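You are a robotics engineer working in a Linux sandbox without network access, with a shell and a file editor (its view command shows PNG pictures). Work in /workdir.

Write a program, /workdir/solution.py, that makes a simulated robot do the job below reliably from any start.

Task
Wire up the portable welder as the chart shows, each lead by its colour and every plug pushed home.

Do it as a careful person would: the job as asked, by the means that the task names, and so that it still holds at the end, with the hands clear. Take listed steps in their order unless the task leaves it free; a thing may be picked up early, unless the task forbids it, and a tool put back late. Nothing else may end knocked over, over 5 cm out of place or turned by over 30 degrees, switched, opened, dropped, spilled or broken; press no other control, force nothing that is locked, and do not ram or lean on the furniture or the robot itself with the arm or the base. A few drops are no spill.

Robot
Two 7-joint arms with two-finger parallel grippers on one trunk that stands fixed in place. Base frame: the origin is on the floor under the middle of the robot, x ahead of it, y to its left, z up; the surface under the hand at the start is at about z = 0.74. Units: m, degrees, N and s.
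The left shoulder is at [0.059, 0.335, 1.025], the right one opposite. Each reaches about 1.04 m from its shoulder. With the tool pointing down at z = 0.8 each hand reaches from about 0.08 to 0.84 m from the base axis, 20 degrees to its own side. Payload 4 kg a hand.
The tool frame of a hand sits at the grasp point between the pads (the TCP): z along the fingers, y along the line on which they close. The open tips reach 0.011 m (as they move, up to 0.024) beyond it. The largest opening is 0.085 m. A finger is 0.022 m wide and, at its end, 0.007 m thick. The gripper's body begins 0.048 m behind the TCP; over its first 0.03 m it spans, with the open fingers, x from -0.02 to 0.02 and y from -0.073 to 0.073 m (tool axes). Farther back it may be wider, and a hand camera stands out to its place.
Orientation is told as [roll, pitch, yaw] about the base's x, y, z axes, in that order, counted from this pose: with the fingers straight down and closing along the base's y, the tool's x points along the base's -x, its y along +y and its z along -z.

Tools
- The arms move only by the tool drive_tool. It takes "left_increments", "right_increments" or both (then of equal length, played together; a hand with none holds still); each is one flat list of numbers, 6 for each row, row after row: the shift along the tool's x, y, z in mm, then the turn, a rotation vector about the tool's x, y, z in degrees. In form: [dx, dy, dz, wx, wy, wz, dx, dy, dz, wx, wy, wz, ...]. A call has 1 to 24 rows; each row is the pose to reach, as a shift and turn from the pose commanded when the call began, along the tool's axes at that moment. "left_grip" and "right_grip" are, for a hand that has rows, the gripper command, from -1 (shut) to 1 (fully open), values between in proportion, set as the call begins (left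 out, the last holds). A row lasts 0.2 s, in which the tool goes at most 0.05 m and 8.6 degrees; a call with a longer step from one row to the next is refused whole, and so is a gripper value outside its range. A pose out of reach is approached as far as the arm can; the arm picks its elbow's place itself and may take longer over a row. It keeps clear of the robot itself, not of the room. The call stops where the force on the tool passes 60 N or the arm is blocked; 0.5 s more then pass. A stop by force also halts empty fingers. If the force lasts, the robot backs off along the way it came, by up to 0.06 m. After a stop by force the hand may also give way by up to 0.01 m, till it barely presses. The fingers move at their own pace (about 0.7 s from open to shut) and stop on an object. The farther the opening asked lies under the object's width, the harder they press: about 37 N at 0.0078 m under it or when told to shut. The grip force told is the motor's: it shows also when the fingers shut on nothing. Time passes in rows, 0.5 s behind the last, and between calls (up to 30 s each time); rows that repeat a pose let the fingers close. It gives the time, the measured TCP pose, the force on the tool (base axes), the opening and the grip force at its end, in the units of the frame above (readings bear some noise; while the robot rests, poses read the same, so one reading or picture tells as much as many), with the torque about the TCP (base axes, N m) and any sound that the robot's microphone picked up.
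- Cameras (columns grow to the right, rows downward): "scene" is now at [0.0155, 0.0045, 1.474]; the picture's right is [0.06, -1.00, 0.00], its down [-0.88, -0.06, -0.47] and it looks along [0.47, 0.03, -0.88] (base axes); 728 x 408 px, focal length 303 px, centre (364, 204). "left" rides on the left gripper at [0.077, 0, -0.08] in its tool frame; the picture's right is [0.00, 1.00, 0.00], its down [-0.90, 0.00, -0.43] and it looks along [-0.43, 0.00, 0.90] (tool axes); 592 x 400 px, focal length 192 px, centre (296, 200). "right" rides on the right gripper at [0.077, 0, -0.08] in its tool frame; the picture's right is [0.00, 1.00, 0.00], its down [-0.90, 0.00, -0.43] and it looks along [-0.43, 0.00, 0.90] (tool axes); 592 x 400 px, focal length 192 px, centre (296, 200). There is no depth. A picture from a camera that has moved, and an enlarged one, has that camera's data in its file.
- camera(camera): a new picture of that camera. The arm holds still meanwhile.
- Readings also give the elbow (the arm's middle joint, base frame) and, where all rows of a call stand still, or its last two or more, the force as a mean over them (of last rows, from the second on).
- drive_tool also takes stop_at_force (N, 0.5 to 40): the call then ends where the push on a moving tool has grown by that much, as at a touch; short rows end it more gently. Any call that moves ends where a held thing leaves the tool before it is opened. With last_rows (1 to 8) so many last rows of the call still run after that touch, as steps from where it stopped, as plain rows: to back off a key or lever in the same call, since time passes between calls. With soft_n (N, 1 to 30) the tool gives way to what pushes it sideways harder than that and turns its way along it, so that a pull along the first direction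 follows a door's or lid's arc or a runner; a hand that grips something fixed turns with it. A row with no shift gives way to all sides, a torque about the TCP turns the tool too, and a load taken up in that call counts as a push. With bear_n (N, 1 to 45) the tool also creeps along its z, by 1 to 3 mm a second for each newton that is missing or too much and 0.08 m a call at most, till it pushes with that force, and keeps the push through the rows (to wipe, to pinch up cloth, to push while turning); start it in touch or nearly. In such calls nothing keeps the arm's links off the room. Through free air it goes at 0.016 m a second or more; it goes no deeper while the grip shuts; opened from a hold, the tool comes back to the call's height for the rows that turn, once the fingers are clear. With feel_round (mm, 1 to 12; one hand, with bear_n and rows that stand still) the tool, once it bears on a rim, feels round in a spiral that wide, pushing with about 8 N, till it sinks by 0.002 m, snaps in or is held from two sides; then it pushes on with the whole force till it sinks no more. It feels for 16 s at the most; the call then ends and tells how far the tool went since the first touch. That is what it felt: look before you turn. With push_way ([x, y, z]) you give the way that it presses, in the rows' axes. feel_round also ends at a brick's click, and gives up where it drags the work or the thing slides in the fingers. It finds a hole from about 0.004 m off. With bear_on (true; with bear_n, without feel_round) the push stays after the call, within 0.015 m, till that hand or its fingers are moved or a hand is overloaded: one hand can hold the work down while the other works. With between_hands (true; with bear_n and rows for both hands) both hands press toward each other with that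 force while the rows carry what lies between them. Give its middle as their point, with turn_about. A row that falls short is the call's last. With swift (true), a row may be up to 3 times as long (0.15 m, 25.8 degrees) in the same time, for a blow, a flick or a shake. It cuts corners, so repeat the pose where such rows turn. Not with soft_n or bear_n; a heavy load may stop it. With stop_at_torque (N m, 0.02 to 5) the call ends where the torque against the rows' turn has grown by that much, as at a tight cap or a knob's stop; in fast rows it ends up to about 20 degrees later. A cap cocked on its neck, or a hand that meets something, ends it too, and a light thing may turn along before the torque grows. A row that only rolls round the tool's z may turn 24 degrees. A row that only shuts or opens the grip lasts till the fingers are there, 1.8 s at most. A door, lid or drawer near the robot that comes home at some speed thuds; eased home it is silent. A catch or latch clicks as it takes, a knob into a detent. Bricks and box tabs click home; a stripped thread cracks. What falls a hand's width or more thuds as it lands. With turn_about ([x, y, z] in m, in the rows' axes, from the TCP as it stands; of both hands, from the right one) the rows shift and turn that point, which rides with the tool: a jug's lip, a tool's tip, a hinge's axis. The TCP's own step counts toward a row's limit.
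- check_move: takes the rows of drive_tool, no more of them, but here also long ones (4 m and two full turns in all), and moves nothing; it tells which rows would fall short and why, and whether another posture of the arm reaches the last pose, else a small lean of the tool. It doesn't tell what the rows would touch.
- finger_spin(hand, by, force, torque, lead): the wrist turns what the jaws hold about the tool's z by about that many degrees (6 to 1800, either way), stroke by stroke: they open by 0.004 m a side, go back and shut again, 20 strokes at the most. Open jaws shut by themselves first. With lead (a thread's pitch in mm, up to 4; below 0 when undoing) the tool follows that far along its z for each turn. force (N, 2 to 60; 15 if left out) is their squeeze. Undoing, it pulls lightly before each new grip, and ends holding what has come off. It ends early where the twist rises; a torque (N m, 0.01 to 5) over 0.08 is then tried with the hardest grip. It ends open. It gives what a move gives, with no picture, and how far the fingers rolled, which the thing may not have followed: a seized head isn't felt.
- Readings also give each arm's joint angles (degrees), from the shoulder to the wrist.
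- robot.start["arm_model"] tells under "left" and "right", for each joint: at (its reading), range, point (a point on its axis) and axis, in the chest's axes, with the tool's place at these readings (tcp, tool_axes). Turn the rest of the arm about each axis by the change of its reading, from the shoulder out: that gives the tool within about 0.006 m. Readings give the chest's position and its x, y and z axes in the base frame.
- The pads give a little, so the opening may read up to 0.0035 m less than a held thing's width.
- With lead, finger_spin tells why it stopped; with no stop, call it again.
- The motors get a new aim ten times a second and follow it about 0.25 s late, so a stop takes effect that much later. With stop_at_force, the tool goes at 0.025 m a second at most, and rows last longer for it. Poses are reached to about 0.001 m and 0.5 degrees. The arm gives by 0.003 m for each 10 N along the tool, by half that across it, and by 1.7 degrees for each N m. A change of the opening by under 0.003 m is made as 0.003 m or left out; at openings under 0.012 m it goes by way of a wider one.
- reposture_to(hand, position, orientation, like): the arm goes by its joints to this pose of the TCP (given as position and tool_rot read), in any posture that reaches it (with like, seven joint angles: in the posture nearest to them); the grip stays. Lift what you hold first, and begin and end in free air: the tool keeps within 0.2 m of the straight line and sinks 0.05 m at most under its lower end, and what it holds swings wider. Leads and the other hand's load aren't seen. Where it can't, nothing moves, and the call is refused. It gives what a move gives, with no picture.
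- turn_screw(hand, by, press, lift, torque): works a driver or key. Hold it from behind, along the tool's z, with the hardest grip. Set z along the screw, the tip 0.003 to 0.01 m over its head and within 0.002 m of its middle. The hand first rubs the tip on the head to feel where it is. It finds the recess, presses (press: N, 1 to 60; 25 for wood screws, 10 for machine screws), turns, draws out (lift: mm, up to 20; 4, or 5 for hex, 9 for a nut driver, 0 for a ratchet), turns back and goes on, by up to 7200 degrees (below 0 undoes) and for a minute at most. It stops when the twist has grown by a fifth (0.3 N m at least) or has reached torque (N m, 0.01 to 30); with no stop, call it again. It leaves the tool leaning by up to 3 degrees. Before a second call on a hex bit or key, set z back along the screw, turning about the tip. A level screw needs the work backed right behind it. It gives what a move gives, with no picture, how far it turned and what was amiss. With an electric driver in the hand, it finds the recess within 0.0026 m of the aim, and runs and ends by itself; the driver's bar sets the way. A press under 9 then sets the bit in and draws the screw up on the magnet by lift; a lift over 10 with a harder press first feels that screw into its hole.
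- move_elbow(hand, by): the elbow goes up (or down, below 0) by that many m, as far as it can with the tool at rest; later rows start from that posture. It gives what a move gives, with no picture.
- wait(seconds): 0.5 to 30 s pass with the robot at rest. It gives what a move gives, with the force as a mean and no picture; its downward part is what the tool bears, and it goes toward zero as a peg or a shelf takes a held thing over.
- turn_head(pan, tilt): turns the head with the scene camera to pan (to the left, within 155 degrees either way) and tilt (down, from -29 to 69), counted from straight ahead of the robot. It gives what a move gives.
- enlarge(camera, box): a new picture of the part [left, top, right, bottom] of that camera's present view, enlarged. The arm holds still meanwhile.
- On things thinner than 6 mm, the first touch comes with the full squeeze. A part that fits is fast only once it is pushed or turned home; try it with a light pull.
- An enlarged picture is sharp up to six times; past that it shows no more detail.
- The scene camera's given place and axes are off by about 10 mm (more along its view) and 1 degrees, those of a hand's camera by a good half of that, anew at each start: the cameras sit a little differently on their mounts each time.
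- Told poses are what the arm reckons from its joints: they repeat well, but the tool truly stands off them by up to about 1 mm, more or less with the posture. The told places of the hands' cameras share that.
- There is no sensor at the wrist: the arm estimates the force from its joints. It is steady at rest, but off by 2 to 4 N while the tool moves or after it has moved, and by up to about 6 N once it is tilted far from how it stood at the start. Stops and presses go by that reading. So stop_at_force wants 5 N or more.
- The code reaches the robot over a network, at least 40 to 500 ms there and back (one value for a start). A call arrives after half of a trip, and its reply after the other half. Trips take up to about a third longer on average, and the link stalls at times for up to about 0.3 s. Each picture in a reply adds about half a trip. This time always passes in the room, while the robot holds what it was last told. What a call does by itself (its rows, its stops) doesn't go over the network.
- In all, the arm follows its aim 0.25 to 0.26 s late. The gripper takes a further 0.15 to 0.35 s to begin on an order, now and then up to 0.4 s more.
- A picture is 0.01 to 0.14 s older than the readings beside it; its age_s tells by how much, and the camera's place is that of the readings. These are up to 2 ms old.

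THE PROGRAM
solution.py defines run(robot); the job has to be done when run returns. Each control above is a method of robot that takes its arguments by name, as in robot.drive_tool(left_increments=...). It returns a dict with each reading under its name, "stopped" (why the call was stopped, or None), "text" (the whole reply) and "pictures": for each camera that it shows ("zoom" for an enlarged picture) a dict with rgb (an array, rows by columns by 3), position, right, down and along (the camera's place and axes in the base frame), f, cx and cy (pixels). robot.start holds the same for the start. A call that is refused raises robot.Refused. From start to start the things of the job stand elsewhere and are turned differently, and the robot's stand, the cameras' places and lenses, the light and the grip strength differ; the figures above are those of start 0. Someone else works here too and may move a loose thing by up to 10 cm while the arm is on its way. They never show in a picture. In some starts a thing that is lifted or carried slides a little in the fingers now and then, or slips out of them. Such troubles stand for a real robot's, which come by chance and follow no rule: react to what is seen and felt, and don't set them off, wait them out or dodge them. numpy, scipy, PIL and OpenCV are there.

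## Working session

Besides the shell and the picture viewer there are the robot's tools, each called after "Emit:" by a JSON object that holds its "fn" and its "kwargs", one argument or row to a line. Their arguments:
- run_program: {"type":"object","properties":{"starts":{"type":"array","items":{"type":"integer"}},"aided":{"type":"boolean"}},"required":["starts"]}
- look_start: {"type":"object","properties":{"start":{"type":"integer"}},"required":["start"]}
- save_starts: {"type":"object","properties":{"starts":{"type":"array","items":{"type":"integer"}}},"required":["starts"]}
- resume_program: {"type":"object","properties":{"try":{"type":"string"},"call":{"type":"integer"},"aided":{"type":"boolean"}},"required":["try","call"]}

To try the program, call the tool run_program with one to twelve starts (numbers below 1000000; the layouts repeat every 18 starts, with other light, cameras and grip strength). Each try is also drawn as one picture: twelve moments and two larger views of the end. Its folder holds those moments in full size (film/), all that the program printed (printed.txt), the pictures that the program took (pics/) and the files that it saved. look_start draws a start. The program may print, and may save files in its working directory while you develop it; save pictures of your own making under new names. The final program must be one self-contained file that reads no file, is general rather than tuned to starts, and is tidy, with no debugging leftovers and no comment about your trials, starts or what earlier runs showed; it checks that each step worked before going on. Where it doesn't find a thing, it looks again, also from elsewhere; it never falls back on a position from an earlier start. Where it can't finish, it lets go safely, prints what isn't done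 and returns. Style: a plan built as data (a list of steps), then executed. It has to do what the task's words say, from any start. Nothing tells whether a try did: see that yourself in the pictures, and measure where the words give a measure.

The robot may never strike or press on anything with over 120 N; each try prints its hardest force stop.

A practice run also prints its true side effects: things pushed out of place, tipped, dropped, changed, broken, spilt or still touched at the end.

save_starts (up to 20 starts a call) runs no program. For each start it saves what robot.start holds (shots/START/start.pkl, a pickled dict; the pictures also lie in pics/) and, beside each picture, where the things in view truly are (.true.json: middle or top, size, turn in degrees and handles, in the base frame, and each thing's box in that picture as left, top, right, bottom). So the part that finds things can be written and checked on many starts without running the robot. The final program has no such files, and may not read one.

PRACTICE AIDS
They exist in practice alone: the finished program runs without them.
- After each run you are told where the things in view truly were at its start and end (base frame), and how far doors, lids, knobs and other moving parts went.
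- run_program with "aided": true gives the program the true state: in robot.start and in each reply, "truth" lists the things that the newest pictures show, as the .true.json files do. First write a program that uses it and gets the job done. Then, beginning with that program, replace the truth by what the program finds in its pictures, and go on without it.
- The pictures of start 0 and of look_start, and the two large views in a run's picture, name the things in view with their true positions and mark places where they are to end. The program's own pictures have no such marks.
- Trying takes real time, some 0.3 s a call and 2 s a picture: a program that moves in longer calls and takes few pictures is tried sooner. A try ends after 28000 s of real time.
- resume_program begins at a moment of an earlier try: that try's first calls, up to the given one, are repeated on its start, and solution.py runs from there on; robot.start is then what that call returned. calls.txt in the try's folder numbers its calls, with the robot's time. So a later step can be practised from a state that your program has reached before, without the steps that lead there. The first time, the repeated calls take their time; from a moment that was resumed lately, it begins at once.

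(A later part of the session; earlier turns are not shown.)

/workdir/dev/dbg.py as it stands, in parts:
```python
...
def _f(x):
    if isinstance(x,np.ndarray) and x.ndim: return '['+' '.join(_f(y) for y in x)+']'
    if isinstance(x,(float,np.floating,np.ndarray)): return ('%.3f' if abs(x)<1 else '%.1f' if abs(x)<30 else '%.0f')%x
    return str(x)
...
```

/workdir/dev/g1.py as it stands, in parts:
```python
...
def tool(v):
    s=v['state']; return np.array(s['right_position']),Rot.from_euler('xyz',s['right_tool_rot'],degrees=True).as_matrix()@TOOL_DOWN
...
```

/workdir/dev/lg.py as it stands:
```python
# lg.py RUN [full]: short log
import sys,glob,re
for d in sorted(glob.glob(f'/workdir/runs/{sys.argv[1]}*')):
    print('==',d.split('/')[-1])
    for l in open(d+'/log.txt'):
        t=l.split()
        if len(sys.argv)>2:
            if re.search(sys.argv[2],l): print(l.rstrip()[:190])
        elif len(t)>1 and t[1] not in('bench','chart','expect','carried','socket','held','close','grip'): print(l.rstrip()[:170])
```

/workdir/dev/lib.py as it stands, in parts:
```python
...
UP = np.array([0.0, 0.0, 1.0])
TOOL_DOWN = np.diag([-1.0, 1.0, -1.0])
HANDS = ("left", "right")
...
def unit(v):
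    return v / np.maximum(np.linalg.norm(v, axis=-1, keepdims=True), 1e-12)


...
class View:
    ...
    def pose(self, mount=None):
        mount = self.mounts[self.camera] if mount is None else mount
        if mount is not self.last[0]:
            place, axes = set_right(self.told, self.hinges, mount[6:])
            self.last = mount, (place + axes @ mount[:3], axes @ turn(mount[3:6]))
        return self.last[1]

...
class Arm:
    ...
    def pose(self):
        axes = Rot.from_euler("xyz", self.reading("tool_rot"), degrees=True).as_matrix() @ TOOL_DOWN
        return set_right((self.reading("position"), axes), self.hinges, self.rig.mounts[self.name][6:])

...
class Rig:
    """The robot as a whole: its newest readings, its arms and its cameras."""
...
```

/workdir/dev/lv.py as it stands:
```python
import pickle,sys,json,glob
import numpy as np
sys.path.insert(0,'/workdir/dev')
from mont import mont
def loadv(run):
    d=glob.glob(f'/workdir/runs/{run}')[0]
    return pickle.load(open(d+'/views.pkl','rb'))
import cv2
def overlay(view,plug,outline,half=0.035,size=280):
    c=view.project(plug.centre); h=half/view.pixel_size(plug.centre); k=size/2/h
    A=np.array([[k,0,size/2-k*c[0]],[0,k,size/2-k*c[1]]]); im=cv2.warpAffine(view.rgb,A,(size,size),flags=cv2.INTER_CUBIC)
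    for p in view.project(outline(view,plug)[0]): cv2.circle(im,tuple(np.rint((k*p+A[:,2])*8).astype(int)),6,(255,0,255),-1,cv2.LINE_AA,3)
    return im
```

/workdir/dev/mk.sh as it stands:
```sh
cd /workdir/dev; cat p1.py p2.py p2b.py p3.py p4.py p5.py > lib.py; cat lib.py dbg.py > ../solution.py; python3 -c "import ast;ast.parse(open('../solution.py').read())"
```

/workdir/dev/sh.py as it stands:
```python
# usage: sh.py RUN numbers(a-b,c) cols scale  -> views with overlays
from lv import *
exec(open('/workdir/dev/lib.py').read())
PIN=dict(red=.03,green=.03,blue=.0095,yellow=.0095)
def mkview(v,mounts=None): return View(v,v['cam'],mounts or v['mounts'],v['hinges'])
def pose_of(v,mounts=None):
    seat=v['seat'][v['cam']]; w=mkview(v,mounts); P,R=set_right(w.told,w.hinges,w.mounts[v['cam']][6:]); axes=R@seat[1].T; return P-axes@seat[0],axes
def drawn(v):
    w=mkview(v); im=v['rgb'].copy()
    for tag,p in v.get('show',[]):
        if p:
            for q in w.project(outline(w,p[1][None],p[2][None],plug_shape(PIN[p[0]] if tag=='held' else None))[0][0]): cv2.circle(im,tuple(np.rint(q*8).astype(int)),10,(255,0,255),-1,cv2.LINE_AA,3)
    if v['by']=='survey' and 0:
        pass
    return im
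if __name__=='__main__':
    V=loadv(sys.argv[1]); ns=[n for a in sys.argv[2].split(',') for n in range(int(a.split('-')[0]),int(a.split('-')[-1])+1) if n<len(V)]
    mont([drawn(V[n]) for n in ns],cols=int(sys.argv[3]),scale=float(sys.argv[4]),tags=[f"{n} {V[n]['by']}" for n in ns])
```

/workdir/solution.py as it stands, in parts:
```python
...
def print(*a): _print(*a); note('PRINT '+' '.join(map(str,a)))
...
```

Emit:
{"fn": "run_program", "kwargs": {
  "starts": [0,1,2,3,4,5]
}}

```text
start 0: the program ran to its end; ended at 443 s after 234 calls; force stops 0; side effects: none; picture: runs/012_start0/film.png
truly, at the start (base frame, m): yellow lead middle [0.295, 0.31, 0.744]; yellow plug middle [0.285, 0.187, 0.747], turned 66.0 degrees; yellow plug middle [0.326, 0.19, 0.747], turned -172.0 degrees; blue lead middle [0.445, -0.263, 0.743]; blue plug middle [0.398, -0.156, 0.747], turned -146.0 degrees; blue plug middle [0.433, -0.137, 0.747], turned -142.0 degrees; red lead middle [0.293, 0.185, 0.743]; red plug middle [0.307, 0.05, 0.747], turned -77.0 degrees; red plug middle [0.346, 0.062, 0.747], turned -2.0 degrees; green lead middle [0.308, -0.245, 0.743]; green plug middle [0.278, -0.114, 0.747], turned -10.0 degrees; green plug middle [0.318, -0.11, 0.747], turned -5.0 degrees; stylus stand middle [0.527, -0.141, 0.797], turned -83.0 degrees; lens stand middle [0.471, 0.169, 0.795], turned -83.0 degrees; battery pack middle [0.455, 0.277, 0.765], turned -84.0 degrees; earth block middle [0.516, -0.248, 0.76], turned -86.0 degrees
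truly, at the end (base frame, m): yellow lead middle [0.302, 0.022, 0.743]; yellow plug middle [0.412, -0.07, 0.747], turned 66.0 degrees; yellow plug middle [0.421, 0.107, 0.747], turned 103.0 degrees; blue lead middle [0.44, 0.062, 0.813]; blue plug middle [0.441, 0.165, 0.782], turned -162.0 degrees; blue plug middle [0.468, 0.078, 0.826], turned -155.0 degrees; red lead middle [0.447, -0.065, 0.8]; red plug middle [0.497, -0.144, 0.784], turned -45.0 degrees; red plug middle [0.461, -0.048, 0.816], turned -24.0 degrees; green lead middle [0.493, -0.136, 0.838]; green plug middle [0.486, -0.249, 0.785], turned -111.0 degrees; green plug middle [0.463, -0.006, 0.816], turned -173.0 degrees; purple cloth middle [0.409, 0.519, 0.753], its own corners [[0.283, 0.609, 0.746], [0.282, 0.423, 0.748], [0.553, 0.45, 0.746], [0.546, 0.606, 0.746]], 64% lying open; pink mailer left inner wall middle [0.36, -0.498, 0.741], turned to 0.0 degrees (shut 90.0, open 0.0); wooden tray middle [0.41, 0.515, 0.749], turned -90.0 degrees; pink mailer left wall top middle [0.36, -0.53, 0.741], turned to 0.0 degrees (shut 90.0, open 0.0)
truly, parts that move: pink mailer left inner wall turns from 90 (shut) to 0 (open) degrees: 0 at the start, 0 to 0 on the way, 0 at the end; pink mailer left wall top turns from 90 (shut) to 0 (open) degrees: 0 at the start, 0 to 0 on the way, 0 at the end; pink mailer left outer wall turns from 90 (shut) to 0 (open) degrees: -0 at the start, -0 to -0 on the way, -0 at the end; pink mailer left front ear turns from 90 (shut) to 0 (open) degrees: -0 at the start, -0 to -0 on the way, -0 at the end
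connect battery: no way found to take a yellow plug to its socket
connect battery: no way found to take a yellow plug to its socket
filled 6

start 1: the program ran to its end; ended at 559 s after 311 calls; force stops 0; side effects: none; picture: runs/012_start1/film.png
truly, at the start (base frame, m): yellow lead middle [0.339, 0.277, 0.743]; yellow plug middle [0.344, 0.153, 0.747], turned -158.0 degrees; yellow plug middle [0.383, 0.161, 0.747], turned -156.0 degrees; blue lead middle [0.46, -0.207, 0.743]; blue plug middle [0.435, -0.085, 0.747], turned -65.0 degrees; blue plug middle [0.475, -0.084, 0.747], turned -139.0 degrees; red lead middle [0.442, 0.293, 0.743]; red plug middle [0.468, 0.161, 0.747], turned -150.0 degrees; red plug middle [0.506, 0.174, 0.747], turned 7.0 degrees; green lead middle [0.41, -0.106, 0.743]; green plug middle [0.428, 0.008, 0.747], turned 1.0 degrees; green plug middle [0.467, 0.013, 0.747], turned -7.0 degrees; stylus stand middle [0.597, -0.143, 0.797], turned -93.0 degrees; portable welder middle [0.577, 0.019, 0.776], turned -85.0 degrees; earth block middle [0.586, -0.249, 0.76], turned -81.0 degrees; lens stand middle [0.602, 0.18, 0.795], turned -83.0 degrees
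truly, at the end (base frame, m): yellow lead middle [0.577, 0.165, 0.834]; yellow plug middle [0.581, 0.278, 0.804], turned -48.0 degrees; yellow plug middle [0.552, 0.037, 0.827], turned 9.0 degrees; blue lead middle [0.556, 0.063, 0.833]; blue plug middle [0.571, 0.175, 0.782], turned -145.0 degrees; blue plug middle [0.549, 0.079, 0.826], turned -164.0 degrees; red lead middle [0.55, -0.027, 0.837]; red plug middle [0.567, -0.142, 0.784], turned -49.0 degrees; red plug middle [0.561, -0.046, 0.817], turned 32.0 degrees; green lead middle [0.564, -0.143, 0.828]; green plug middle [0.537, -0.254, 0.784], turned 171.0 degrees; green plug middle [0.557, -0.004, 0.816], turned -154.0 degrees; pink mailer left front ear middle [0.379, -0.571, 0.741], turned to -0.0 degrees (shut 90.0, open 0.0); pink mailer left inner wall middle [0.46, -0.498, 0.741], turned to 0.0 degrees (shut 90.0, open 0.0); pink mailer left wall top middle [0.46, -0.53, 0.741], turned to 0.0 degrees (shut 90.0, open 0.0); pink mailer left outer wall middle [0.46, -0.562, 0.741], turned to -0.0 degrees (shut 90.0, open 0.0)
truly, parts that move: pink mailer left inner wall turns from 90 (shut) to 0 (open) degrees: 0 at the start, 0 to 0 on the way, 0 at the end; pink mailer left front ear turns from 90 (shut) to 0 (open) degrees: -0 at the start, -0 to -0 on the way, -0 at the end; pink mailer left wall top turns from 90 (shut) to 0 (open) degrees: 0 at the start, 0 to 0 on the way, 0 at the end; pink mailer left outer wall turns from 90 (shut) to 0 (open) degrees: -0 at the start, -0 to -0 on the way, -0 at the end
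filled 8

start 2: the program ran to its end; ended at 468 s after 261 calls; force stops 0; side effects: none; picture: runs/012_start2/film.png
truly, at the start (base frame, m): yellow lead middle [0.251, 0.217, 0.743]; yellow plug middle [0.258, 0.093, 0.747], turned -157.0 degrees; yellow plug middle [0.297, 0.101, 0.747], turned -155.0 degrees; blue lead middle [0.37, -0.162, 0.743]; blue plug middle [0.348, -0.041, 0.747], turned -172.0 degrees; blue plug middle [0.388, -0.038, 0.747], turned -164.0 degrees; red lead middle [0.355, 0.211, 0.743]; red plug middle [0.335, 0.078, 0.747], turned -170.0 degrees; red plug middle [0.375, 0.078, 0.747], turned -13.0 degrees; green lead middle [0.277, -0.223, 0.743]; green plug middle [0.257, -0.09, 0.747], turned -14.0 degrees; green plug middle [0.297, -0.09, 0.747], turned -9.0 degrees; battery pack middle [0.456, 0.289, 0.765], turned -85.0 degrees; lens stand middle [0.508, 0.186, 0.795], turned -87.0 degrees; stylus stand middle [0.457, -0.148, 0.797], turned -94.0 degrees; portable welder middle [0.474, 0.02, 0.776], turned -90.0 degrees
truly, at the end (base frame, m): yellow lead middle [0.496, 0.171, 0.877]; yellow plug middle [0.427, 0.286, 0.804], turned -33.0 degrees; yellow plug middle [0.452, 0.041, 0.826], turned -10.0 degrees; blue lead middle [0.443, -0.046, 0.835]; blue plug middle [0.452, 0.082, 0.827], turned -142.0 degrees; blue plug middle [0.394, -0.03, 0.747], turned -6.0 degrees; red lead middle [0.441, -0.024, 0.834]; red plug middle [0.427, -0.146, 0.784], turned -35.0 degrees; red plug middle [0.452, -0.043, 0.816], turned -27.0 degrees; green lead middle [0.433, -0.154, 0.82]; green plug middle [0.468, -0.243, 0.784], turned -144.0 degrees; green plug middle [0.452, -0.001, 0.816], turned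 -166.0 degrees; purple cloth middle [0.409, 0.519, 0.753], its own corners [[0.283, 0.609, 0.746], [0.282, 0.423, 0.748], [0.554, 0.449, 0.746], [0.547, 0.606, 0.746]], 64% lying open; pink mailer left inner wall middle [0.36, -0.498, 0.741], turned to 0.0 degrees (shut 90.0, open 0.0); pink mailer left wall top middle [0.36, -0.53, 0.741], turned to 0.0 degrees (shut 90.0, open 0.0); wooden tray middle [0.41, 0.515, 0.749], turned -90.0 degrees
truly, parts that move: pink mailer left inner wall turns from 90 (shut) to 0 (open) degrees: 0 at the start, 0 to 0 on the way, 0 at the end; pink mailer left wall top turns from 90 (shut) to 0 (open) degrees: 0 at the start, 0 to 0 on the way, 0 at the end; pink mailer left outer wall turns from 90 (shut) to 0 (open) degrees: -0 at the start, -0 to -0 on the way, -0 at the end
connect lens: no way found to take a blue plug to its socket
connect lens: no way found to take a blue plug to its socket
filled 7

start 3: the program ran to its end; ended at 675 s after 326 calls; force stops 0; side effects: pw welder was pushed out of place; picture: runs/012_start3/film.png
truly, at the start (base frame, m): yellow lead middle [0.387, 0.175, 0.743]; yellow plug middle [0.385, 0.051, 0.747], turned -161.0 degrees; yellow plug middle [0.424, 0.057, 0.747], turned -159.0 degrees; blue lead middle [0.45, -0.218, 0.743]; blue plug middle [0.437, -0.094, 0.747], turned -177.0 degrees; blue plug middle [0.477, -0.096, 0.747], turned -139.0 degrees; red lead middle [0.465, 0.112, 0.743]; red plug middle [0.445, -0.021, 0.747], turned -172.0 degrees; red plug middle [0.485, -0.021, 0.747], turned -10.0 degrees; green lead middle [0.3, -0.24, 0.73]; green plug middle [0.342, -0.114, 0.747], turned 150.0 degrees; green plug middle [0.377,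 -0.135, 0.747], turned 149.0 degrees; battery pack middle [0.59, 0.17, 0.765], turned -92.0 degrees; lens stand middle [0.581, 0.08, 0.795], turned -90.0 degrees; earth block middle [0.58, -0.347, 0.76], turned -89.0 degrees; round tin middle [0.605, -0.495, 0.748], turned -90.0 degrees
truly, at the end (base frame, m): yellow lead middle [0.484, 0.132, 0.774]; yellow plug middle [0.393, 0.055, 0.75], turned -32.0 degrees; yellow plug middle [0.56, 0.171, 0.804], turned 3.0 degrees; blue lead middle [0.573, -0.041, 0.855]; blue plug middle [0.55, 0.08, 0.782], turned -166.0 degrees; blue plug middle [0.571, -0.058, 0.831], turned 174.0 degrees; red lead middle [0.558, -0.061, 0.858]; red plug middle [0.431, -0.078, 0.747], turned -66.0 degrees; red plug middle [0.558, -0.176, 0.872], turned 12.0 degrees; green lead middle [0.316, -0.19, 0.744]; green plug middle [0.355, -0.09, 0.748], turned -36.0 degrees; green plug middle [0.405, -0.116, 0.747], turned -88.0 degrees; pink mailer left inner wall middle [0.46, -0.598, 0.741], turned to 0.0 degrees (shut 90.0, open 0.0); purple cloth middle [0.509, 0.419, 0.753], its own corners [[0.383, 0.509, 0.746], [0.382, 0.323, 0.748], [0.654, 0.349, 0.746], [0.647, 0.506, 0.746]], 64% lying open; pink mailer left wall top middle [0.46, -0.63, 0.741], turned to 0.0 degrees (shut 90.0, open 0.0); wooden tray middle [0.51, 0.415, 0.749], turned -90.0 degrees
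truly, parts that move: pink mailer left inner wall turns from 90 (shut) to 0 (open) degrees: 0 at the start, 0 to 0 on the way, 0 at the end; pink mailer left wall top turns from 90 (shut) to 0 (open) degrees: 0 at the start, 0 to 0 on the way, 0 at the end; pink mailer left front ear turns from 90 (shut) to 0 (open) degrees: -0 at the start, -0 to -0 on the way, -0 at the end
connect stylus: the left hand did not get where it was sent: stopped in row 3 (left hand): the held thing left the tool; the commanded pose is now the measured one
connect stylus: the right hand did not get where it was sent: stopped in row 12 (right hand): the held thing left the tool; the commanded pose is now the measured one
connect battery: the left hand did not get where it was sent: it fell short
connect battery: the left hand did not get where it was sent: it fell short
connect earth: the left hand did not get where it was sent: it fell short
connect earth: the left hand did not get where it was sent: it fell short
filled 3

start 4: the program ran to its end; ended at 587 s after 339 calls; force stops 1, the hardest at 73 N; side effects: none; picture: runs/012_start4/film.png
truly, at the start (base frame, m): yellow lead middle [0.299, 0.17, 0.743]; yellow plug middle [0.24, 0.06, 0.747], turned 174.0 degrees; yellow plug middle [0.278, 0.047, 0.747], turned -177.0 degrees; blue lead middle [0.329, -0.148, 0.743]; blue plug middle [0.344, -0.024, 0.747], turned 174.0 degrees; blue plug middle [0.382, -0.036, 0.747], turned -30.0 degrees; red lead middle [0.347, 0.259, 0.744]; red plug middle [0.322, 0.127, 0.747], turned 176.0 degrees; red plug middle [0.361, 0.125, 0.747], turned 178.0 degrees; green lead middle [0.302, -0.214, 0.744]; green plug middle [0.245, -0.092, 0.747], turned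 -161.0 degrees; green plug middle [0.293, -0.079, 0.747], turned 178.0 degrees; stylus stand middle [0.533, -0.144, 0.797], turned -98.0 degrees; battery pack middle [0.525, 0.273, 0.765], turned -88.0 degrees; portable welder middle [0.498, 0.019, 0.776], turned -99.0 degrees; lens stand middle [0.481, 0.18, 0.795], turned -90.0 degrees
truly, at the end (base frame, m): yellow lead middle [0.3, 0.171, 0.744]; yellow plug middle [0.237, 0.069, 0.747], turned -23.0 degrees; yellow plug middle [0.265, 0.049, 0.747], turned -20.0 degrees; blue lead middle [0.449, 0.08, 0.805]; blue plug middle [0.45, 0.18, 0.782], turned -136.0 degrees; blue plug middle [0.487, 0.085, 0.827], turned -152.0 degrees; red lead middle [0.4, 0.072, 0.832]; red plug middle [0.249, 0.101, 0.809], turned -54.0 degrees; red plug middle [0.466, -0.039, 0.816], turned -21.0 degrees; green lead middle [0.422, -0.078, 0.787]; green plug middle [0.252, -0.059, 0.747], turned -107.0 degrees; green plug middle [0.473, 0.002, 0.817], turned 78.0 degrees; purple cloth middle [0.409, 0.519, 0.753], its own corners [[0.283, 0.609, 0.746], [0.282, 0.423, 0.748], [0.553, 0.45, 0.746], [0.546, 0.606, 0.746]], 64% lying open; pink mailer left inner wall middle [0.36, -0.498, 0.741], turned to 0.0 degrees (shut 90.0, open 0.0); pink mailer left wall top middle [0.36, -0.53, 0.741], turned to 0.0 degrees (shut 90.0, open 0.0); wooden tray middle [0.41, 0.515, 0.749], turned -90.0 degrees
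truly, parts that move: pink mailer left inner wall turns from 90 (shut) to 0 (open) degrees: 0 at the start, 0 to 0 on the way, 0 at the end; pink mailer left wall top turns from 90 (shut) to 0 (open) degrees: 0 at the start, 0 to 0 on the way, 0 at the end; pink mailer left outer wall turns from 90 (shut) to 0 (open) degrees: -0 at the start, -0 to -0 on the way, -0 at the end
connect stylus: the red plug does not go home
connect stylus: the red plug does not go home
connect battery: no loose yellow plug is to be seen
connect battery: no loose yellow plug is to be seen
connect earth: the green plug does not go home
connect earth: the left hand did not get where it was sent: stopped in row 5 (left hand): the arm was blocked; the commanded pose is now the measured one
filled 4

start 5: the program ran to its end; ended at 576 s after 337 calls; force stops 0; side effects: none; picture: runs/012_start5/film.png
truly, at the start (base frame, m): yellow lead middle [0.3, 0.186, 0.743]; yellow plug middle [0.254, 0.077, 0.747], turned 159.0 degrees; yellow plug middle [0.29, 0.06, 0.747], turned 163.0 degrees; blue lead middle [0.347, -0.174, 0.743]; blue plug middle [0.346, -0.049, 0.747], turned 179.0 degrees; blue plug middle [0.386, -0.056, 0.747], turned -175.0 degrees; red lead middle [0.356, 0.258, 0.743]; red plug middle [0.335, 0.125, 0.747], turned -170.0 degrees; red plug middle [0.375, 0.125, 0.747], turned -13.0 degrees; green lead middle [0.285, -0.2, 0.743]; green plug middle [0.259, -0.068, 0.747], turned -6.0 degrees; green plug middle [0.299, -0.066, 0.747], turned -18.0 degrees; stylus stand middle [0.489, -0.14, 0.797], turned -91.0 degrees; portable welder middle [0.511, 0.017, 0.776], turned -91.0 degrees; lens stand middle [0.503, 0.17, 0.795], turned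 -89.0 degrees; earth block middle [0.494, -0.243, 0.76], turned -92.0 degrees
truly, at the end (base frame, m): yellow lead middle [0.529, 0.177, 0.877]; yellow plug middle [0.474, 0.279, 0.804], turned 59.0 degrees; yellow plug middle [0.49, 0.039, 0.826], turned 3.0 degrees; blue lead middle [0.465, 0.062, 0.816]; blue plug middle [0.473, 0.169, 0.782], turned -152.0 degrees; blue plug middle [0.491, 0.08, 0.826], turned -156.0 degrees; red lead middle [0.475, -0.02, 0.834]; red plug middle [0.459, -0.14, 0.784], turned -58.0 degrees; red plug middle [0.488, -0.045, 0.816], turned -11.0 degrees; green lead middle [0.475, -0.144, 0.844]; green plug middle [0.464, -0.242, 0.784], turned -152.0 degrees; green plug middle [0.489, -0.003, 0.816], turned -171.0 degrees; purple cloth middle [0.409, 0.519, 0.753], its own corners [[0.283, 0.609, 0.746], [0.282, 0.423, 0.748], [0.554, 0.449, 0.746], [0.547, 0.606, 0.746]], 64% lying open; pink mailer left inner wall middle [0.36, -0.498, 0.741], turned to 0.0 degrees (shut 90.0, open 0.0); wooden tray middle [0.41, 0.515, 0.749], turned -90.0 degrees; pink mailer left wall top middle [0.36, -0.53, 0.741], turned to 0.0 degrees (shut 90.0, open 0.0)
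truly, parts that move: pink mailer left inner wall turns from 90 (shut) to 0 (open) degrees: 0 at the start, 0 to 0 on the way, 0 at the end; pink mailer left wall top turns from 90 (shut) to 0 (open) degrees: 0 at the start, 0 to 0 on the way, 0 at the end; pink mailer left outer wall turns from 90 (shut) to 0 (open) degrees: -0 at the start, -0 to -0 on the way, -0 at the end; pink mailer left front ear turns from 90 (shut) to 0 (open) degrees: -0 at the start, -0 to -0 on the way, -0 at the end
connect battery: the right hand did not get where it was sent: it fell short
filled 8
```

```bash
cd /workdir/dev; python3 lg.py 012 'PRINT|short by|early|nohole|push heard= |Error'
```

```text
== 012_start0
242 early gap=29.2
242 push heard= gap=29.2 F=[-1.6 0.600 -2.7]
325 PRINT connect battery: no way found to take a yellow plug to its socket
325 PRINT connect battery: no way found to take a yellow plug to its socket
361 nohole #68
375 short by=[0.619 3.5 -5.1] q=[91 64 11.2 114 -97 -69 3.6] text=time_s: 374.9 left_position: [0.4061, -0.0102, 0.8358] left_tool_rot: [-2.1, 78.9, -173.1] left_ft_force: [-0.6, -1.3, -2.1]
442 PRINT filled 6
== 012_start1
180 short by=[-0.248 -1.2 -8.8] q=[69 76 -8.5 77 102 81 -152] text=time_s: 180.3 left_position: [0.3595, 0.4998, 1.0797] left_tool_rot: [0.2, -10.0, -90.1] left_ft_force: [-2.0, 0.6, 0.1] le
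277 push heard= gap=9.0 F=[0.100 -0.600 -2.1]
294 short by=[0.612 0.461 -9.0] q=[54 78 -27.8 92 126 98 -157] text=time_s: 294.4 left_position: [0.5136, -0.1391, 0.7955] left_tool_rot: [2.7, 81.7, 179.7] left_ft_force: [-1.7, 1.9, -8.3] 
349 short by=[0.713 -1.7 -5.9] q=[65 63 -3.8 120 -61 -82 -0.600] text=time_s: 348.8 left_position: [0.3599, 0.4998, 1.0796] left_tool_rot: [0.1, -10.2, -89.8] left_ft_force: [-1.2, 1.0, 0.6]
403 short by=[0.522 -0.736 -8.2] q=[75 72 3.9 76 105 62 -150] text=time_s: 402.7 left_position: [0.3599, 0.4998, 1.0796] left_tool_rot: [0.1, -10.2, -89.8] left_ft_force: [-0.5, 3.0, 0.8] le
444 nohole #82
511 push heard= gap=8.0 F=[-9.0 7.7 22.5]
528 push heard= gap=7.2 F=[-7.8 8.5 24.0]
548 short by=[-0.262 0.647 -6.9] q=[76 84 -2.8 63 103 82 -148] text=time_s: 548.2 left_position: [0.5011, -0.2525, 0.7919] left_tool_rot: [5.7, 87.6, -175.8] left_ft_force: [-3.0, 1.4, -5.1]
558 PRINT filled 8
== 012_start2
144 PRINT connect lens: no way found to take a blue plug to its socket
144 PRINT connect lens: no way found to take a blue plug to its socket
347 short by=[0.606 0.825 -6.6] q=[75 73 -20.9 88 116 87 -153] text=time_s: 347.0 left_position: [0.3598, 0.5001, 1.0799] left_tool_rot: [0.1, -9.9, -89.8] left_ft_force: [0.3, -1.1, 0.7] le
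457 short by=[-1.9 -0.514 -5.7] q=[70 76 -24.8 85 115 93 -153] text=time_s: 456.9 left_position: [0.408, -0.2345, 0.8039] left_tool_rot: [4.0, 78.7, 175.0] left_ft_force: [4.2, -2.2, 0.0] le
467 PRINT filled 7
== 012_start3
142 short by=[0.190 1.4 -7.2] q=[72 66 4.3 101 -87 -74 13.8] text=time_s: 142.3 left_position: [0.5162, -0.0348, 0.8335] left_tool_rot: [-0.5, 79.3, -168.1] left_ft_force: [2.5, 1.8, 0.7] le
203 short by=[0.702 0.881 -6.3] q=[64 78 -17.1 85 101 95 -160] text=time_s: 203.4 left_position: [0.3599, 0.5, 1.08] left_tool_rot: [0.1, -10.2, -90.3] left_ft_force: [2.1, 0.4, -0.3] left_m
248 nohole #42
262 push heard= gap=12.5 F=[7.4 0.500 24.9]
283 push heard= gap=2.1 F=[-6.7 -0.300 19.7]
293 PRINT connect stylus: the left hand did not get where it was sent: stopped in row 3 (left hand): the held thing left the tool; the commanded pose is now the measured one
336 PRINT connect stylus: the right hand did not get where it was sent: stopped in row 12 (right hand): the held thing left the tool; the commanded pose is now the measured one
395 push heard= gap=6.1 F=[-6.8 -7.4 24.0]
415 short by=[-0.375 0.683 -7.9] q=[81 82 8.8 79 -83 -80 18.0] text=time_s: 414.6 left_position: [0.3598, 0.5, 1.0796] left_tool_rot: [0.2, -10.1, -89.9] left_ft_force: [1.3, 1.0, 1.9] left_
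460 nohole #71
479 PRINT connect battery: the left hand did not get where it was sent: it fell short
515 nohole #80
533 PRINT connect battery: the left hand did not get where it was sent: it fell short
577 nohole #89
598 PRINT connect earth: the left hand did not get where it was sent: it fell short
638 nohole #98
658 PRINT connect earth: the left hand did not get where it was sent: it fell short
673 PRINT filled 3
== 012_start4
267 early gap=28.8
267 push heard= gap=28.8 F=[0.500 2.8 1.8]
273 early gap=27.9
276 push heard= gap=27.8 F=[1.4 3.3 1.4]
282 early gap=27.7
284 push heard= gap=28.0 F=[0.100 0.800 0.200]
300 PRINT connect stylus: the red plug does not go home
333 early gap=28.8
333 push heard= gap=28.8 F=[0.400 -0.800 0.000]
342 push heard= gap=10.3 F=[-2.3 3.9 -2.0]
356 push heard= gap=36 F=[0.000 0.100 0.100]
373 PRINT connect stylus: the red plug does not go home
380 PRINT connect battery: no loose yellow plug is to be seen
380 PRINT connect battery: no loose yellow plug is to be seen
417 push heard= gap=8.3 F=[0.500 0.000 -0.500]
424 early gap=26.5
428 push heard= gap=5.7 F=[1.1 -0.700 -6.8]
438 push heard= gap=5.1 F=[-0.300 1.0 -6.1]
456 PRINT connect earth: the green plug does not go home
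547 early gap=28.2
551 push heard= gap=26.5 F=[-1.1 1.4 1.8]
563 push heard= gap=13.4 F=[-1.8 -0.500 -2.0]
581 PRINT connect earth: the left hand did not get where it was sent: stopped in row 5 (left hand): the arm was blocked; the commanded pose is now the measured one
587 PRINT filled 4
== 012_start5
172 short by=[0.373 0.592 -6.3] q=[66 77 -28.8 90 112 99 -157] text=time_s: 172.5 left_position: [0.3597, 0.5, 1.0801] left_tool_rot: [0.2, -10.0, -89.9] left_ft_force: [-1.8, -0.4, 0.1] lef
318 nohole #61
326 push heard= gap=3.1 F=[-3.8 -3.0 24.1]
387 push heard= gap=3.5 F=[-2.6 -6.0 19.7]
400 push heard= gap=7.2 F=[-2.3 -8.5 25.2]
417 PRINT connect battery: the right hand did not get where it was sent: it fell short
457 short by=[0.200 0.792 -7.6] q=[74 72 -15.8 85 113 81 -152] text=time_s: 456.8 left_position: [0.36, 0.4998, 1.0798] left_tool_rot: [-0.2, -10.1, -90.1] left_ft_force: [-0.3, -0.1, -0.3] 
497 nohole #95
513 short by=[0.068 0.684 -9.0] q=[91 64 16.2 112 -97 -63 6.6] text=time_s: 513.4 left_position: [0.4315, -0.0128, 0.8323] left_tool_rot: [-0.5, 77.2, -170.1] left_ft_force: [2.4, 3.1, -0.6]
576 PRINT filled 8
```

```bash
cd /workdir/dev; sed -n '95,100p' ../runs/012_start1/calls.txt | cut -c1-250; python3 lg.py 012_start4 'grip|touch|held #(4|5[0-5])|hole|push|more|early|expect' | sed -n '18,60p' | cut -c1-130
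```

```text
95 175.7 s drive_tool
96 176.9 s drive_tool
97 178.7 s drive_tool
98 180.3 s drive_tool
99 180.4 s enlarge
100 183.7 s drive_tool
220 push heard=snap gap=0.718 F=[-2.4 1.9 8.9]
250 touch short=[-0.106 -0.536 -1.3] F=[-1.4 -0.300 4.2] stopped=False
252 grip style=(78, 0, 0.03) width=13.7 force=37
252 expect at=[-4.8 -0.277 17.6] slant=78
254 held #48 at=[-5.0 -0.677 17.6] by=[-0.160 -0.677 -0.001] slant=77 wy=-0.007 support=0.653
260 held #49 at=[-3.7 -0.482 16.2] by=[1.2 0.196 -1.4] slant=77 wy=0.002 support=0.619
263 hole #51 off=[0.035 -0.383 0.037] miss=0.113
263 held #52 at=[-4.3 -0.585 16.9] by=[-0.580 -0.103 0.725] slant=77 wy=-0.000 support=0.655
267 early gap=28.8
267 push heard= gap=28.8 F=[0.500 2.8 1.8]
269 held #53 at=[-5.0 -0.594 17.8] by=[-0.734 -0.009 0.861] slant=78 wy=-0.003 support=0.616
273 early gap=27.9
276 push heard= gap=27.8 F=[1.4 3.3 1.4]
278 held #54 at=[-4.6 -0.644 17.2] by=[0.467 -0.050 -0.560] slant=79 wy=-0.005 support=0.606
282 early gap=27.7
284 push heard= gap=28.0 F=[0.100 0.800 0.200]
318 touch short=[-0.214 0.240 -0.074] F=[0.000 1.1 1.5] stopped=False
319 grip style=(78, 0, 0.022) width=13.7 force=36
319 expect at=[-5.3 0.438 17.2] slant=78
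329 hole #62 off=[-0.061 -0.468 -0.191] miss=0.033
333 early gap=28.8
333 push heard= gap=28.8 F=[0.400 -0.800 0.000]
342 push heard= gap=10.3 F=[-2.3 3.9 -2.0]
352 more F=[0.000 -0.200 0.200] gap=36
354 more F=[-0.200 -0.100 0.000] gap=36
355 more F=[-0.100 -0.100 0.000] gap=36
356 push heard= gap=36 F=[0.000 0.100 0.100]
397 touch short=[0.091 -0.696 -1.3] F=[0.800 -3.5 1.1] stopped=False
399 grip style=(78, 0, 0.03) width=14.0 force=37
399 expect at=[-5.5 -0.310 19.3] slant=78
410 hole #81 off=[-0.258 -0.335 0.452] miss=0.011
417 push heard= gap=8.3 F=[0.500 0.000 -0.500]
424 early gap=26.5
428 push heard= gap=5.7 F=[1.1 -0.700 -6.8]
438 push heard= gap=5.1 F=[-0.300 1.0 -6.1]
483 touch short=[0.313 -0.266 -1.1] F=[0.800 -1.1 0.900] stopped=False
485 grip style=(78, 0, 0.03) width=14.0 force=37
485 expect at=[-5.1 -0.208 19.8] slant=78
495 hole #92 off=[-0.429 0.578 0.204] miss=0.075
503 push heard=snap gap=0.597 F=[1.2 -0.600 6.6]
531 touch short=[-0.507 -0.503 -1.3] F=[-1.2 -0.300 3.1] stopped=False
533 grip style=(78, 0, 0.03) width=13.7 force=37
533 expect at=[-4.2 -0.349 19.3] slant=78
```

```bash
cd /workdir/dev; cat >> dbg.py <<'E'
_CL=open('calls.log','w'); _call=Rig.call; _N=[0]
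def _call2(self,tool,**k):
    hand=k.get('hand') or ('left' if 'left_increments' in k else 'right'); a=self.arms[hand]; p0,R0=a.pose
    st=_call(self,tool,**k); s=self.state; fr=_sys._getframe(1); names=[]
    while fr and len(names)<5: names.append(fr.f_code.co_name); fr=fr.f_back
    by=[n for n in names if n not in('move','go','shift','reposture')][0]
    inc=np.array(k.get(hand+'_increments',[0]*6)).reshape(-1,6)
    _CL.write(f"{s['time_s']:.1f} {by} {tool[:5]} {hand[0]} n{len(inc)} cmd={_f(np.round(R0@inc[-1,:3],1))} got={_f(np.round(1000*(a.pose[0]-p0),1))} F={s[hand+'_ft_force']} T={s[hand+'_wrist_torque']} w={1000*s[hand+'_gripper_width']:.1f} p={_f(a.pose[0])} q={_f(np.degrees(a.joints))} {s.get('heard','')} {(st or '')[:90]}\n".replace('00 ',' ').replace('00]',']')); _CL.flush()
    return st
Rig.call=_call2
E
sh mk.sh; python3 lg.py 012_start4 'route|carried|plugs' | cut -c1-150 | sed -n '8,22p'; python3 sh.py 012_start4 51,52,54,62,65,67,68,69,81 3 0.7
```

```text
180 plugs red p0=[0.361 0.134 0.747 -0.040 -0.999 -0.019] p1=[0.321 0.137 0.747 -0.023 -1.000 -0.005]
188 route arm=right socket=('welder', 3) style=(78, 0, 0.022) cost=1.0 q=[68 35 21.1 56 -12.0 91 37] ok=True good=True
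208 carried heading=-21.3 turns=0 extra=0.000 q=[92 60 17.6 96 -116 -72 28.8] F=[3.5 -1.6 -4.4]
237 plugs red p0=[0.335 0.131 0.748 -0.781 -0.617 -0.094]
243 route arm=left socket=('stylus', 0) style=(78, 0, 0.03) cost=1.6 q=[44 5.0 12.2 99 -1.1 76 -70] ok=True good=True
260 carried heading=15.7 turns=0 extra=0.000 q=[95 65 20.1 91 64 68 -150] F=[-1.6 0.700 -1.9]
304 plugs red p0=[0.318 0.114 0.754 -0.696 -0.674 -0.246]
311 route arm=left socket=('stylus', 0) style=(78, 0, 0.022) cost=1.9 q=[-18.4 41 -105 98 40 94 -132] ok=True good=True
326 carried heading=3.7 turns=0 extra=0.040 q=[60 64 -32 106 104 102 -162] F=[0.200 -0.500 -0.800]
380 plugs yellow
380 plugs yellow
380 plugs green p0=[0.248 -0.102 0.747 -0.312 0.950 -0.011] p1=[0.301 -0.087 0.748 -0.433 0.886 -0.165]
390 route arm=left socket=('welder', 2) style=(78, 0, 0.03) cost=0.911 q=[86 28.6 45 73 -19.8 86 20.5] ok=True good=True
406 carried heading=-9.3 turns=0 extra=0.000 q=[93 54 10.3 128 -76 -70 -3.1] F=[-1.5 0.300 -2.0]
470 plugs green p0=[0.318 -0.055 0.747 -0.998 0.056 -0.004] p1=[0.290 -0.074 0.747 -0.757 0.653 0.023]
```

View /workdir/v/a.png

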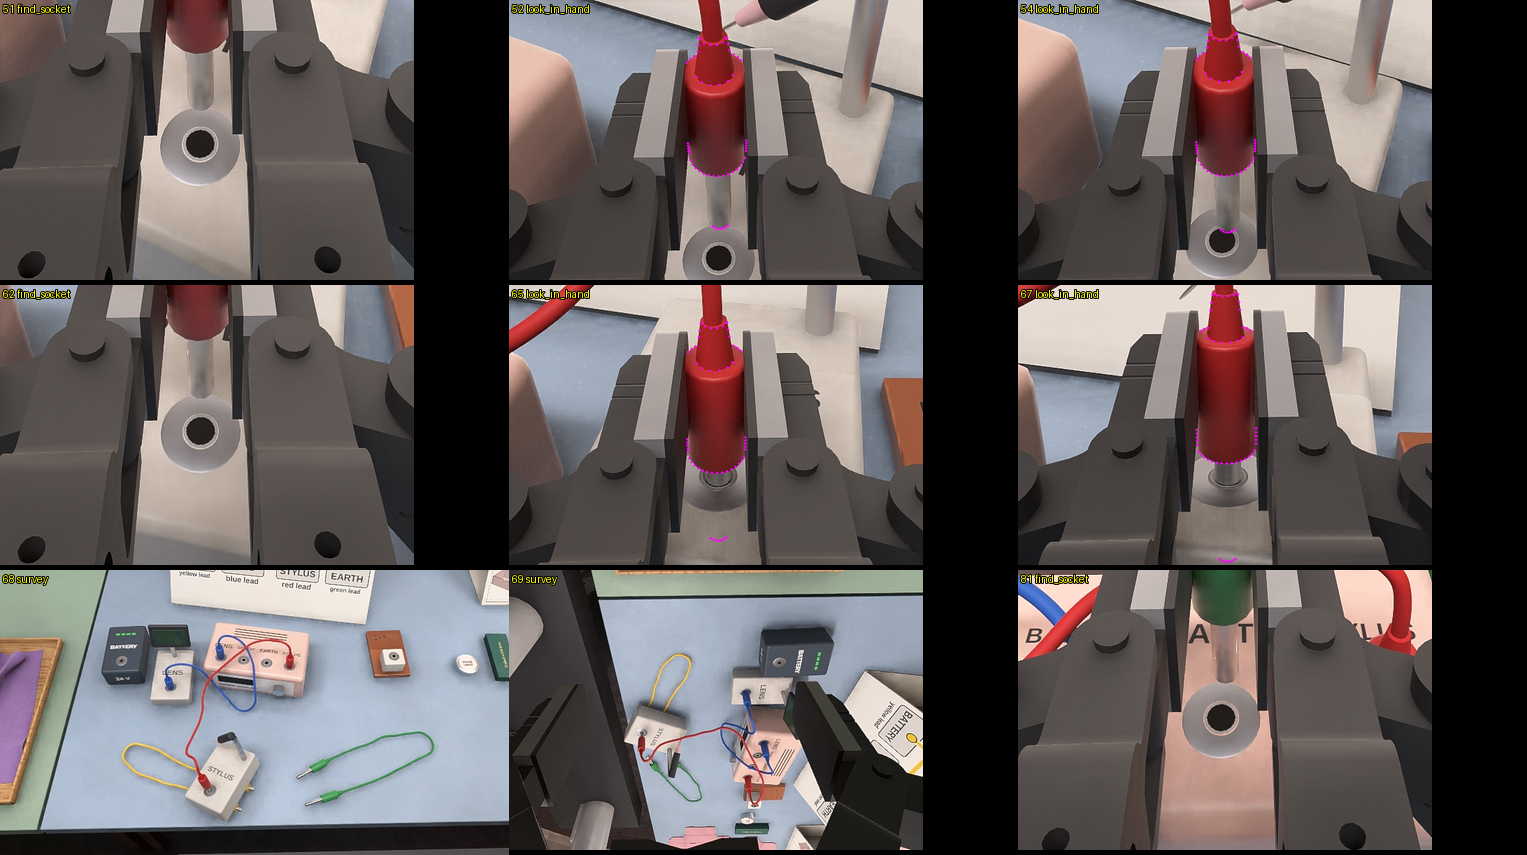

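```bash
cd /workdir/dev; awk '($2>261 && $2<268)||($2>408 && $2<418)' ../runs/012_start4/calls.txt; awk '($2>502 && $2<512)' ../runs/012_start1/calls.txt; cat > x1.py <<'E'

def note(*a,**k): pass
def run(robot):
    s=robot.start; hand=min(HANDS,key=lambda h:s[h+'_gripper_width']); st=[s]
    def pose(): return np.array(st[0][hand+'_position']),Rot.from_euler('xyz',st[0][hand+'_tool_rot'],degrees=True).as_matrix()@TOOL_DOWN
    p0,R0=pose(); f=unit(R0[:,2]*[1,1,0]); B=np.array([f,np.cross(UP,f),UP]); F0=np.array(s[hand+'_ft_force']); T0=np.array(s[hand+'_wrist_torque']); c=[0]
    def go(dz,n=2,rest=2,**k):
        R=pose()[1]; c[0]+=dz
        rows=[np.r_[R.T@UP*dz*min(i+1,n)/n,0,0,0] for i in range(n+rest)]
        st[0]=r=robot.drive_tool(**{hand+'_increments':np.ravel(rows).tolist()},**k); p,R=pose()
        print(c[0],'at',(1000*B@(p-p0)).round(1),'rot',(B@Rot.from_matrix(R@R0.T).as_rotvec(degrees=True)).round(1),'F',(B@(r[hand+'_ft_force']-F0)).round(1),'T',(B@(r[hand+'_wrist_torque']-T0)).round(2),r.get('heard',''),(r['stopped'] or '')[:50],k or '')
        return 'snap' in str(r.get('heard',''))
    def way(): return (pose()[1].T@-UP).tolist()
    exec(EXP)
EXP='''
go(-4)
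for i in range(14):
    if go(-3): break
go(0,**{hand+'_grip':-0.44})
go(0)
'''
E
cat lib.py x1.py > ../solution.py
```

```text
149 262.9 s drive_tool
150 263.0 s enlarge
151 263.1 s enlarge
152 265.0 s drive_tool
153 267.0 s drive_tool
242 409.6 s drive_tool
243 409.7 s enlarge
244 409.8 s enlarge
245 411.7 s drive_tool
246 414.1 s drive_tool
247 417.1 s drive_tool
281 502.4 s drive_tool
282 506.0 s drive_tool
283 507.8 s drive_tool
284 509.6 s drive_tool
285 511.4 s drive_tool
```

Emit:
{"fn": "resume_program", "kwargs": {
  "try": "012_start4",
  "call": 152
}}

```text
start 4: the program ran to its end; ended at 288 s after 16 calls; force stops 0; side effects: none; picture: runs/013_start4/film.png
truly, at the start (base frame, m): yellow lead middle [0.299, 0.17, 0.743]; yellow plug middle [0.24, 0.06, 0.747], turned 174.0 degrees; yellow plug middle [0.278, 0.047, 0.747], turned -177.0 degrees; blue lead middle [0.329, -0.148, 0.743]; blue plug middle [0.344, -0.024, 0.747], turned 174.0 degrees; blue plug middle [0.382, -0.036, 0.747], turned -30.0 degrees; red lead middle [0.347, 0.259, 0.744]; red plug middle [0.322, 0.127, 0.747], turned 176.0 degrees; red plug middle [0.361, 0.125, 0.747], turned 178.0 degrees; green lead middle [0.302, -0.214, 0.744]; green plug middle [0.245, -0.092, 0.747], turned -161.0 degrees; green plug middle [0.293, -0.079, 0.747], turned 178.0 degrees; stylus stand middle [0.533, -0.144, 0.797], turned -98.0 degrees; battery pack middle [0.525, 0.273, 0.765], turned -88.0 degrees; portable welder middle [0.498, 0.019, 0.776], turned -99.0 degrees; lens stand middle [0.481, 0.18, 0.795], turned -90.0 degrees
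truly, at the end (base frame, m): yellow lead middle [0.298, 0.17, 0.743]; yellow plug middle [0.24, 0.06, 0.747], turned 172.0 degrees; yellow plug middle [0.277, 0.048, 0.747], turned -179.0 degrees; blue lead middle [0.46, 0.069, 0.821]; blue plug middle [0.45, 0.18, 0.782], turned -135.0 degrees; blue plug middle [0.487, 0.085, 0.827], turned -151.0 degrees; red lead middle [0.471, -0.03, 0.835]; red plug middle [0.504, -0.14, 0.784], turned -13.0 degrees; red plug middle [0.466, -0.039, 0.816], turned -21.0 degrees; green lead middle [0.32, -0.208, 0.743]; green plug middle [0.297, -0.077, 0.747], turned 21.0 degrees; stylus stand middle [0.534, -0.144, 0.797], turned -98.0 degrees; earth block middle [0.538, -0.242, 0.76], turned -88.0 degrees; portable welder middle [0.498, 0.019, 0.776], turned -99.0 degrees; round tin middle [0.505, -0.395, 0.748], turned -90.0 degrees; wiring chart middle [0.74, -0.013, 0.873], turned -99.0 degrees
truly, parts that move: pink mailer left inner wall turns from 90 (shut) to 0 (open) degrees: 0 at the start, 0 to 0 on the way, 0 at the end; pink mailer left wall top turns from 90 (shut) to 0 (open) degrees: 0 at the start, 0 to 0 on the way, 0 at the end; pink mailer left outer wall turns from 90 (shut) to 0 (open) degrees: -0 at the start, -0 to -0 on the way, -0 at the end
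-4 at [ 0.1 -0.1 -3.9] rot [-0.  -0.   0.1] F [ 1.8  0.7 -0.6] T [-0.07 -0.05 -0.14]   
-7 at [ 0.   0.  -4.7] rot [-0.  -0.2  0.1] F [0.9 0.7 3.6] T [-0.02  0.06  0.02]   
-10 at [-0.1 -0.1 -4.8] rot [-0.1 -0.4  0.1] F [-0.   1.8  7.9] T [0.04 0.04 0.04]   
-13 at [-0.3 -0.  -4.9] rot [-0.1 -0.6  0.3] F [-1.1  2.9 12.1] T [ 0.09 -0.02  0.07]   
-16 at [-0.5 -0.1 -5. ] rot [-0.1 -0.8  0.3] F [-1.9  4.2 16.6] T [ 0.14 -0.05  0.07]   
-19 at [-0.8 -0.2 -5.1] rot [-0.1 -1.1  0.4] F [-2.7  5.4 21.2] T [ 0.19 -0.1   0.08]   
-22 at [ 0.4 -0.2 -5.4] rot [-0.1 -1.3  0.5] F [-4.2  6.8 24.6] T [ 0.2  -0.31  0.04]   
-25 at [ 0.1  0.3 -6. ] rot [-0.2 -1.5  0.5] F [-3.6  8.3 26.5] T [ 0.19 -0.45 -0.13]   
-28 at [ -0.2   1.3 -22.4] rot [ 0.  -0.9  0.5] F [-1.7  5.  10.3] T [-0.   -0.05 -0.19]   
-31 at [ -0.3   1.2 -22.5] rot [-0.  -1.1  0.7] F [-3.2  6.1 14.7] T [ 0.05 -0.07 -0.09]   
-34 at [ -0.5   1.3 -24. ] rot [-0.1 -1.3  0.7] F [-3.   6.3 16.1] T [ 0.11 -0.26  0.09]   
-37 at [ -0.3   1.3 -25.1] rot [-0.1 -1.4  0.7] F [-3.4  6.8 19.3] T [ 0.16 -0.1   0.15]   
-40 at [ -0.8   1.4 -31.3] rot [-0.1 -1.2  0.7] F [-2.5  6.2 13.4] T [ 0.05 -0.21  0.15]   
-43 at [ -0.4   1.5 -35.4] rot [-0.1 -1.1  0.6] F [-1.5  6.1 13.6] T [ 0.02 -0.09  0.03] snap  
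-43 at [ -0.4   1.4 -35.3] rot [-0.1 -1.2  0.6] F [1.  0.6 1.9] T [-0.14  0.12  0.02]   {'left_grip': -0.44}
-43 at [ -0.4   1.4 -35.4] rot [-0.1 -1.2  0.6] F [1.  0.6 1.8] T [-0.14  0.11  0.01]
```

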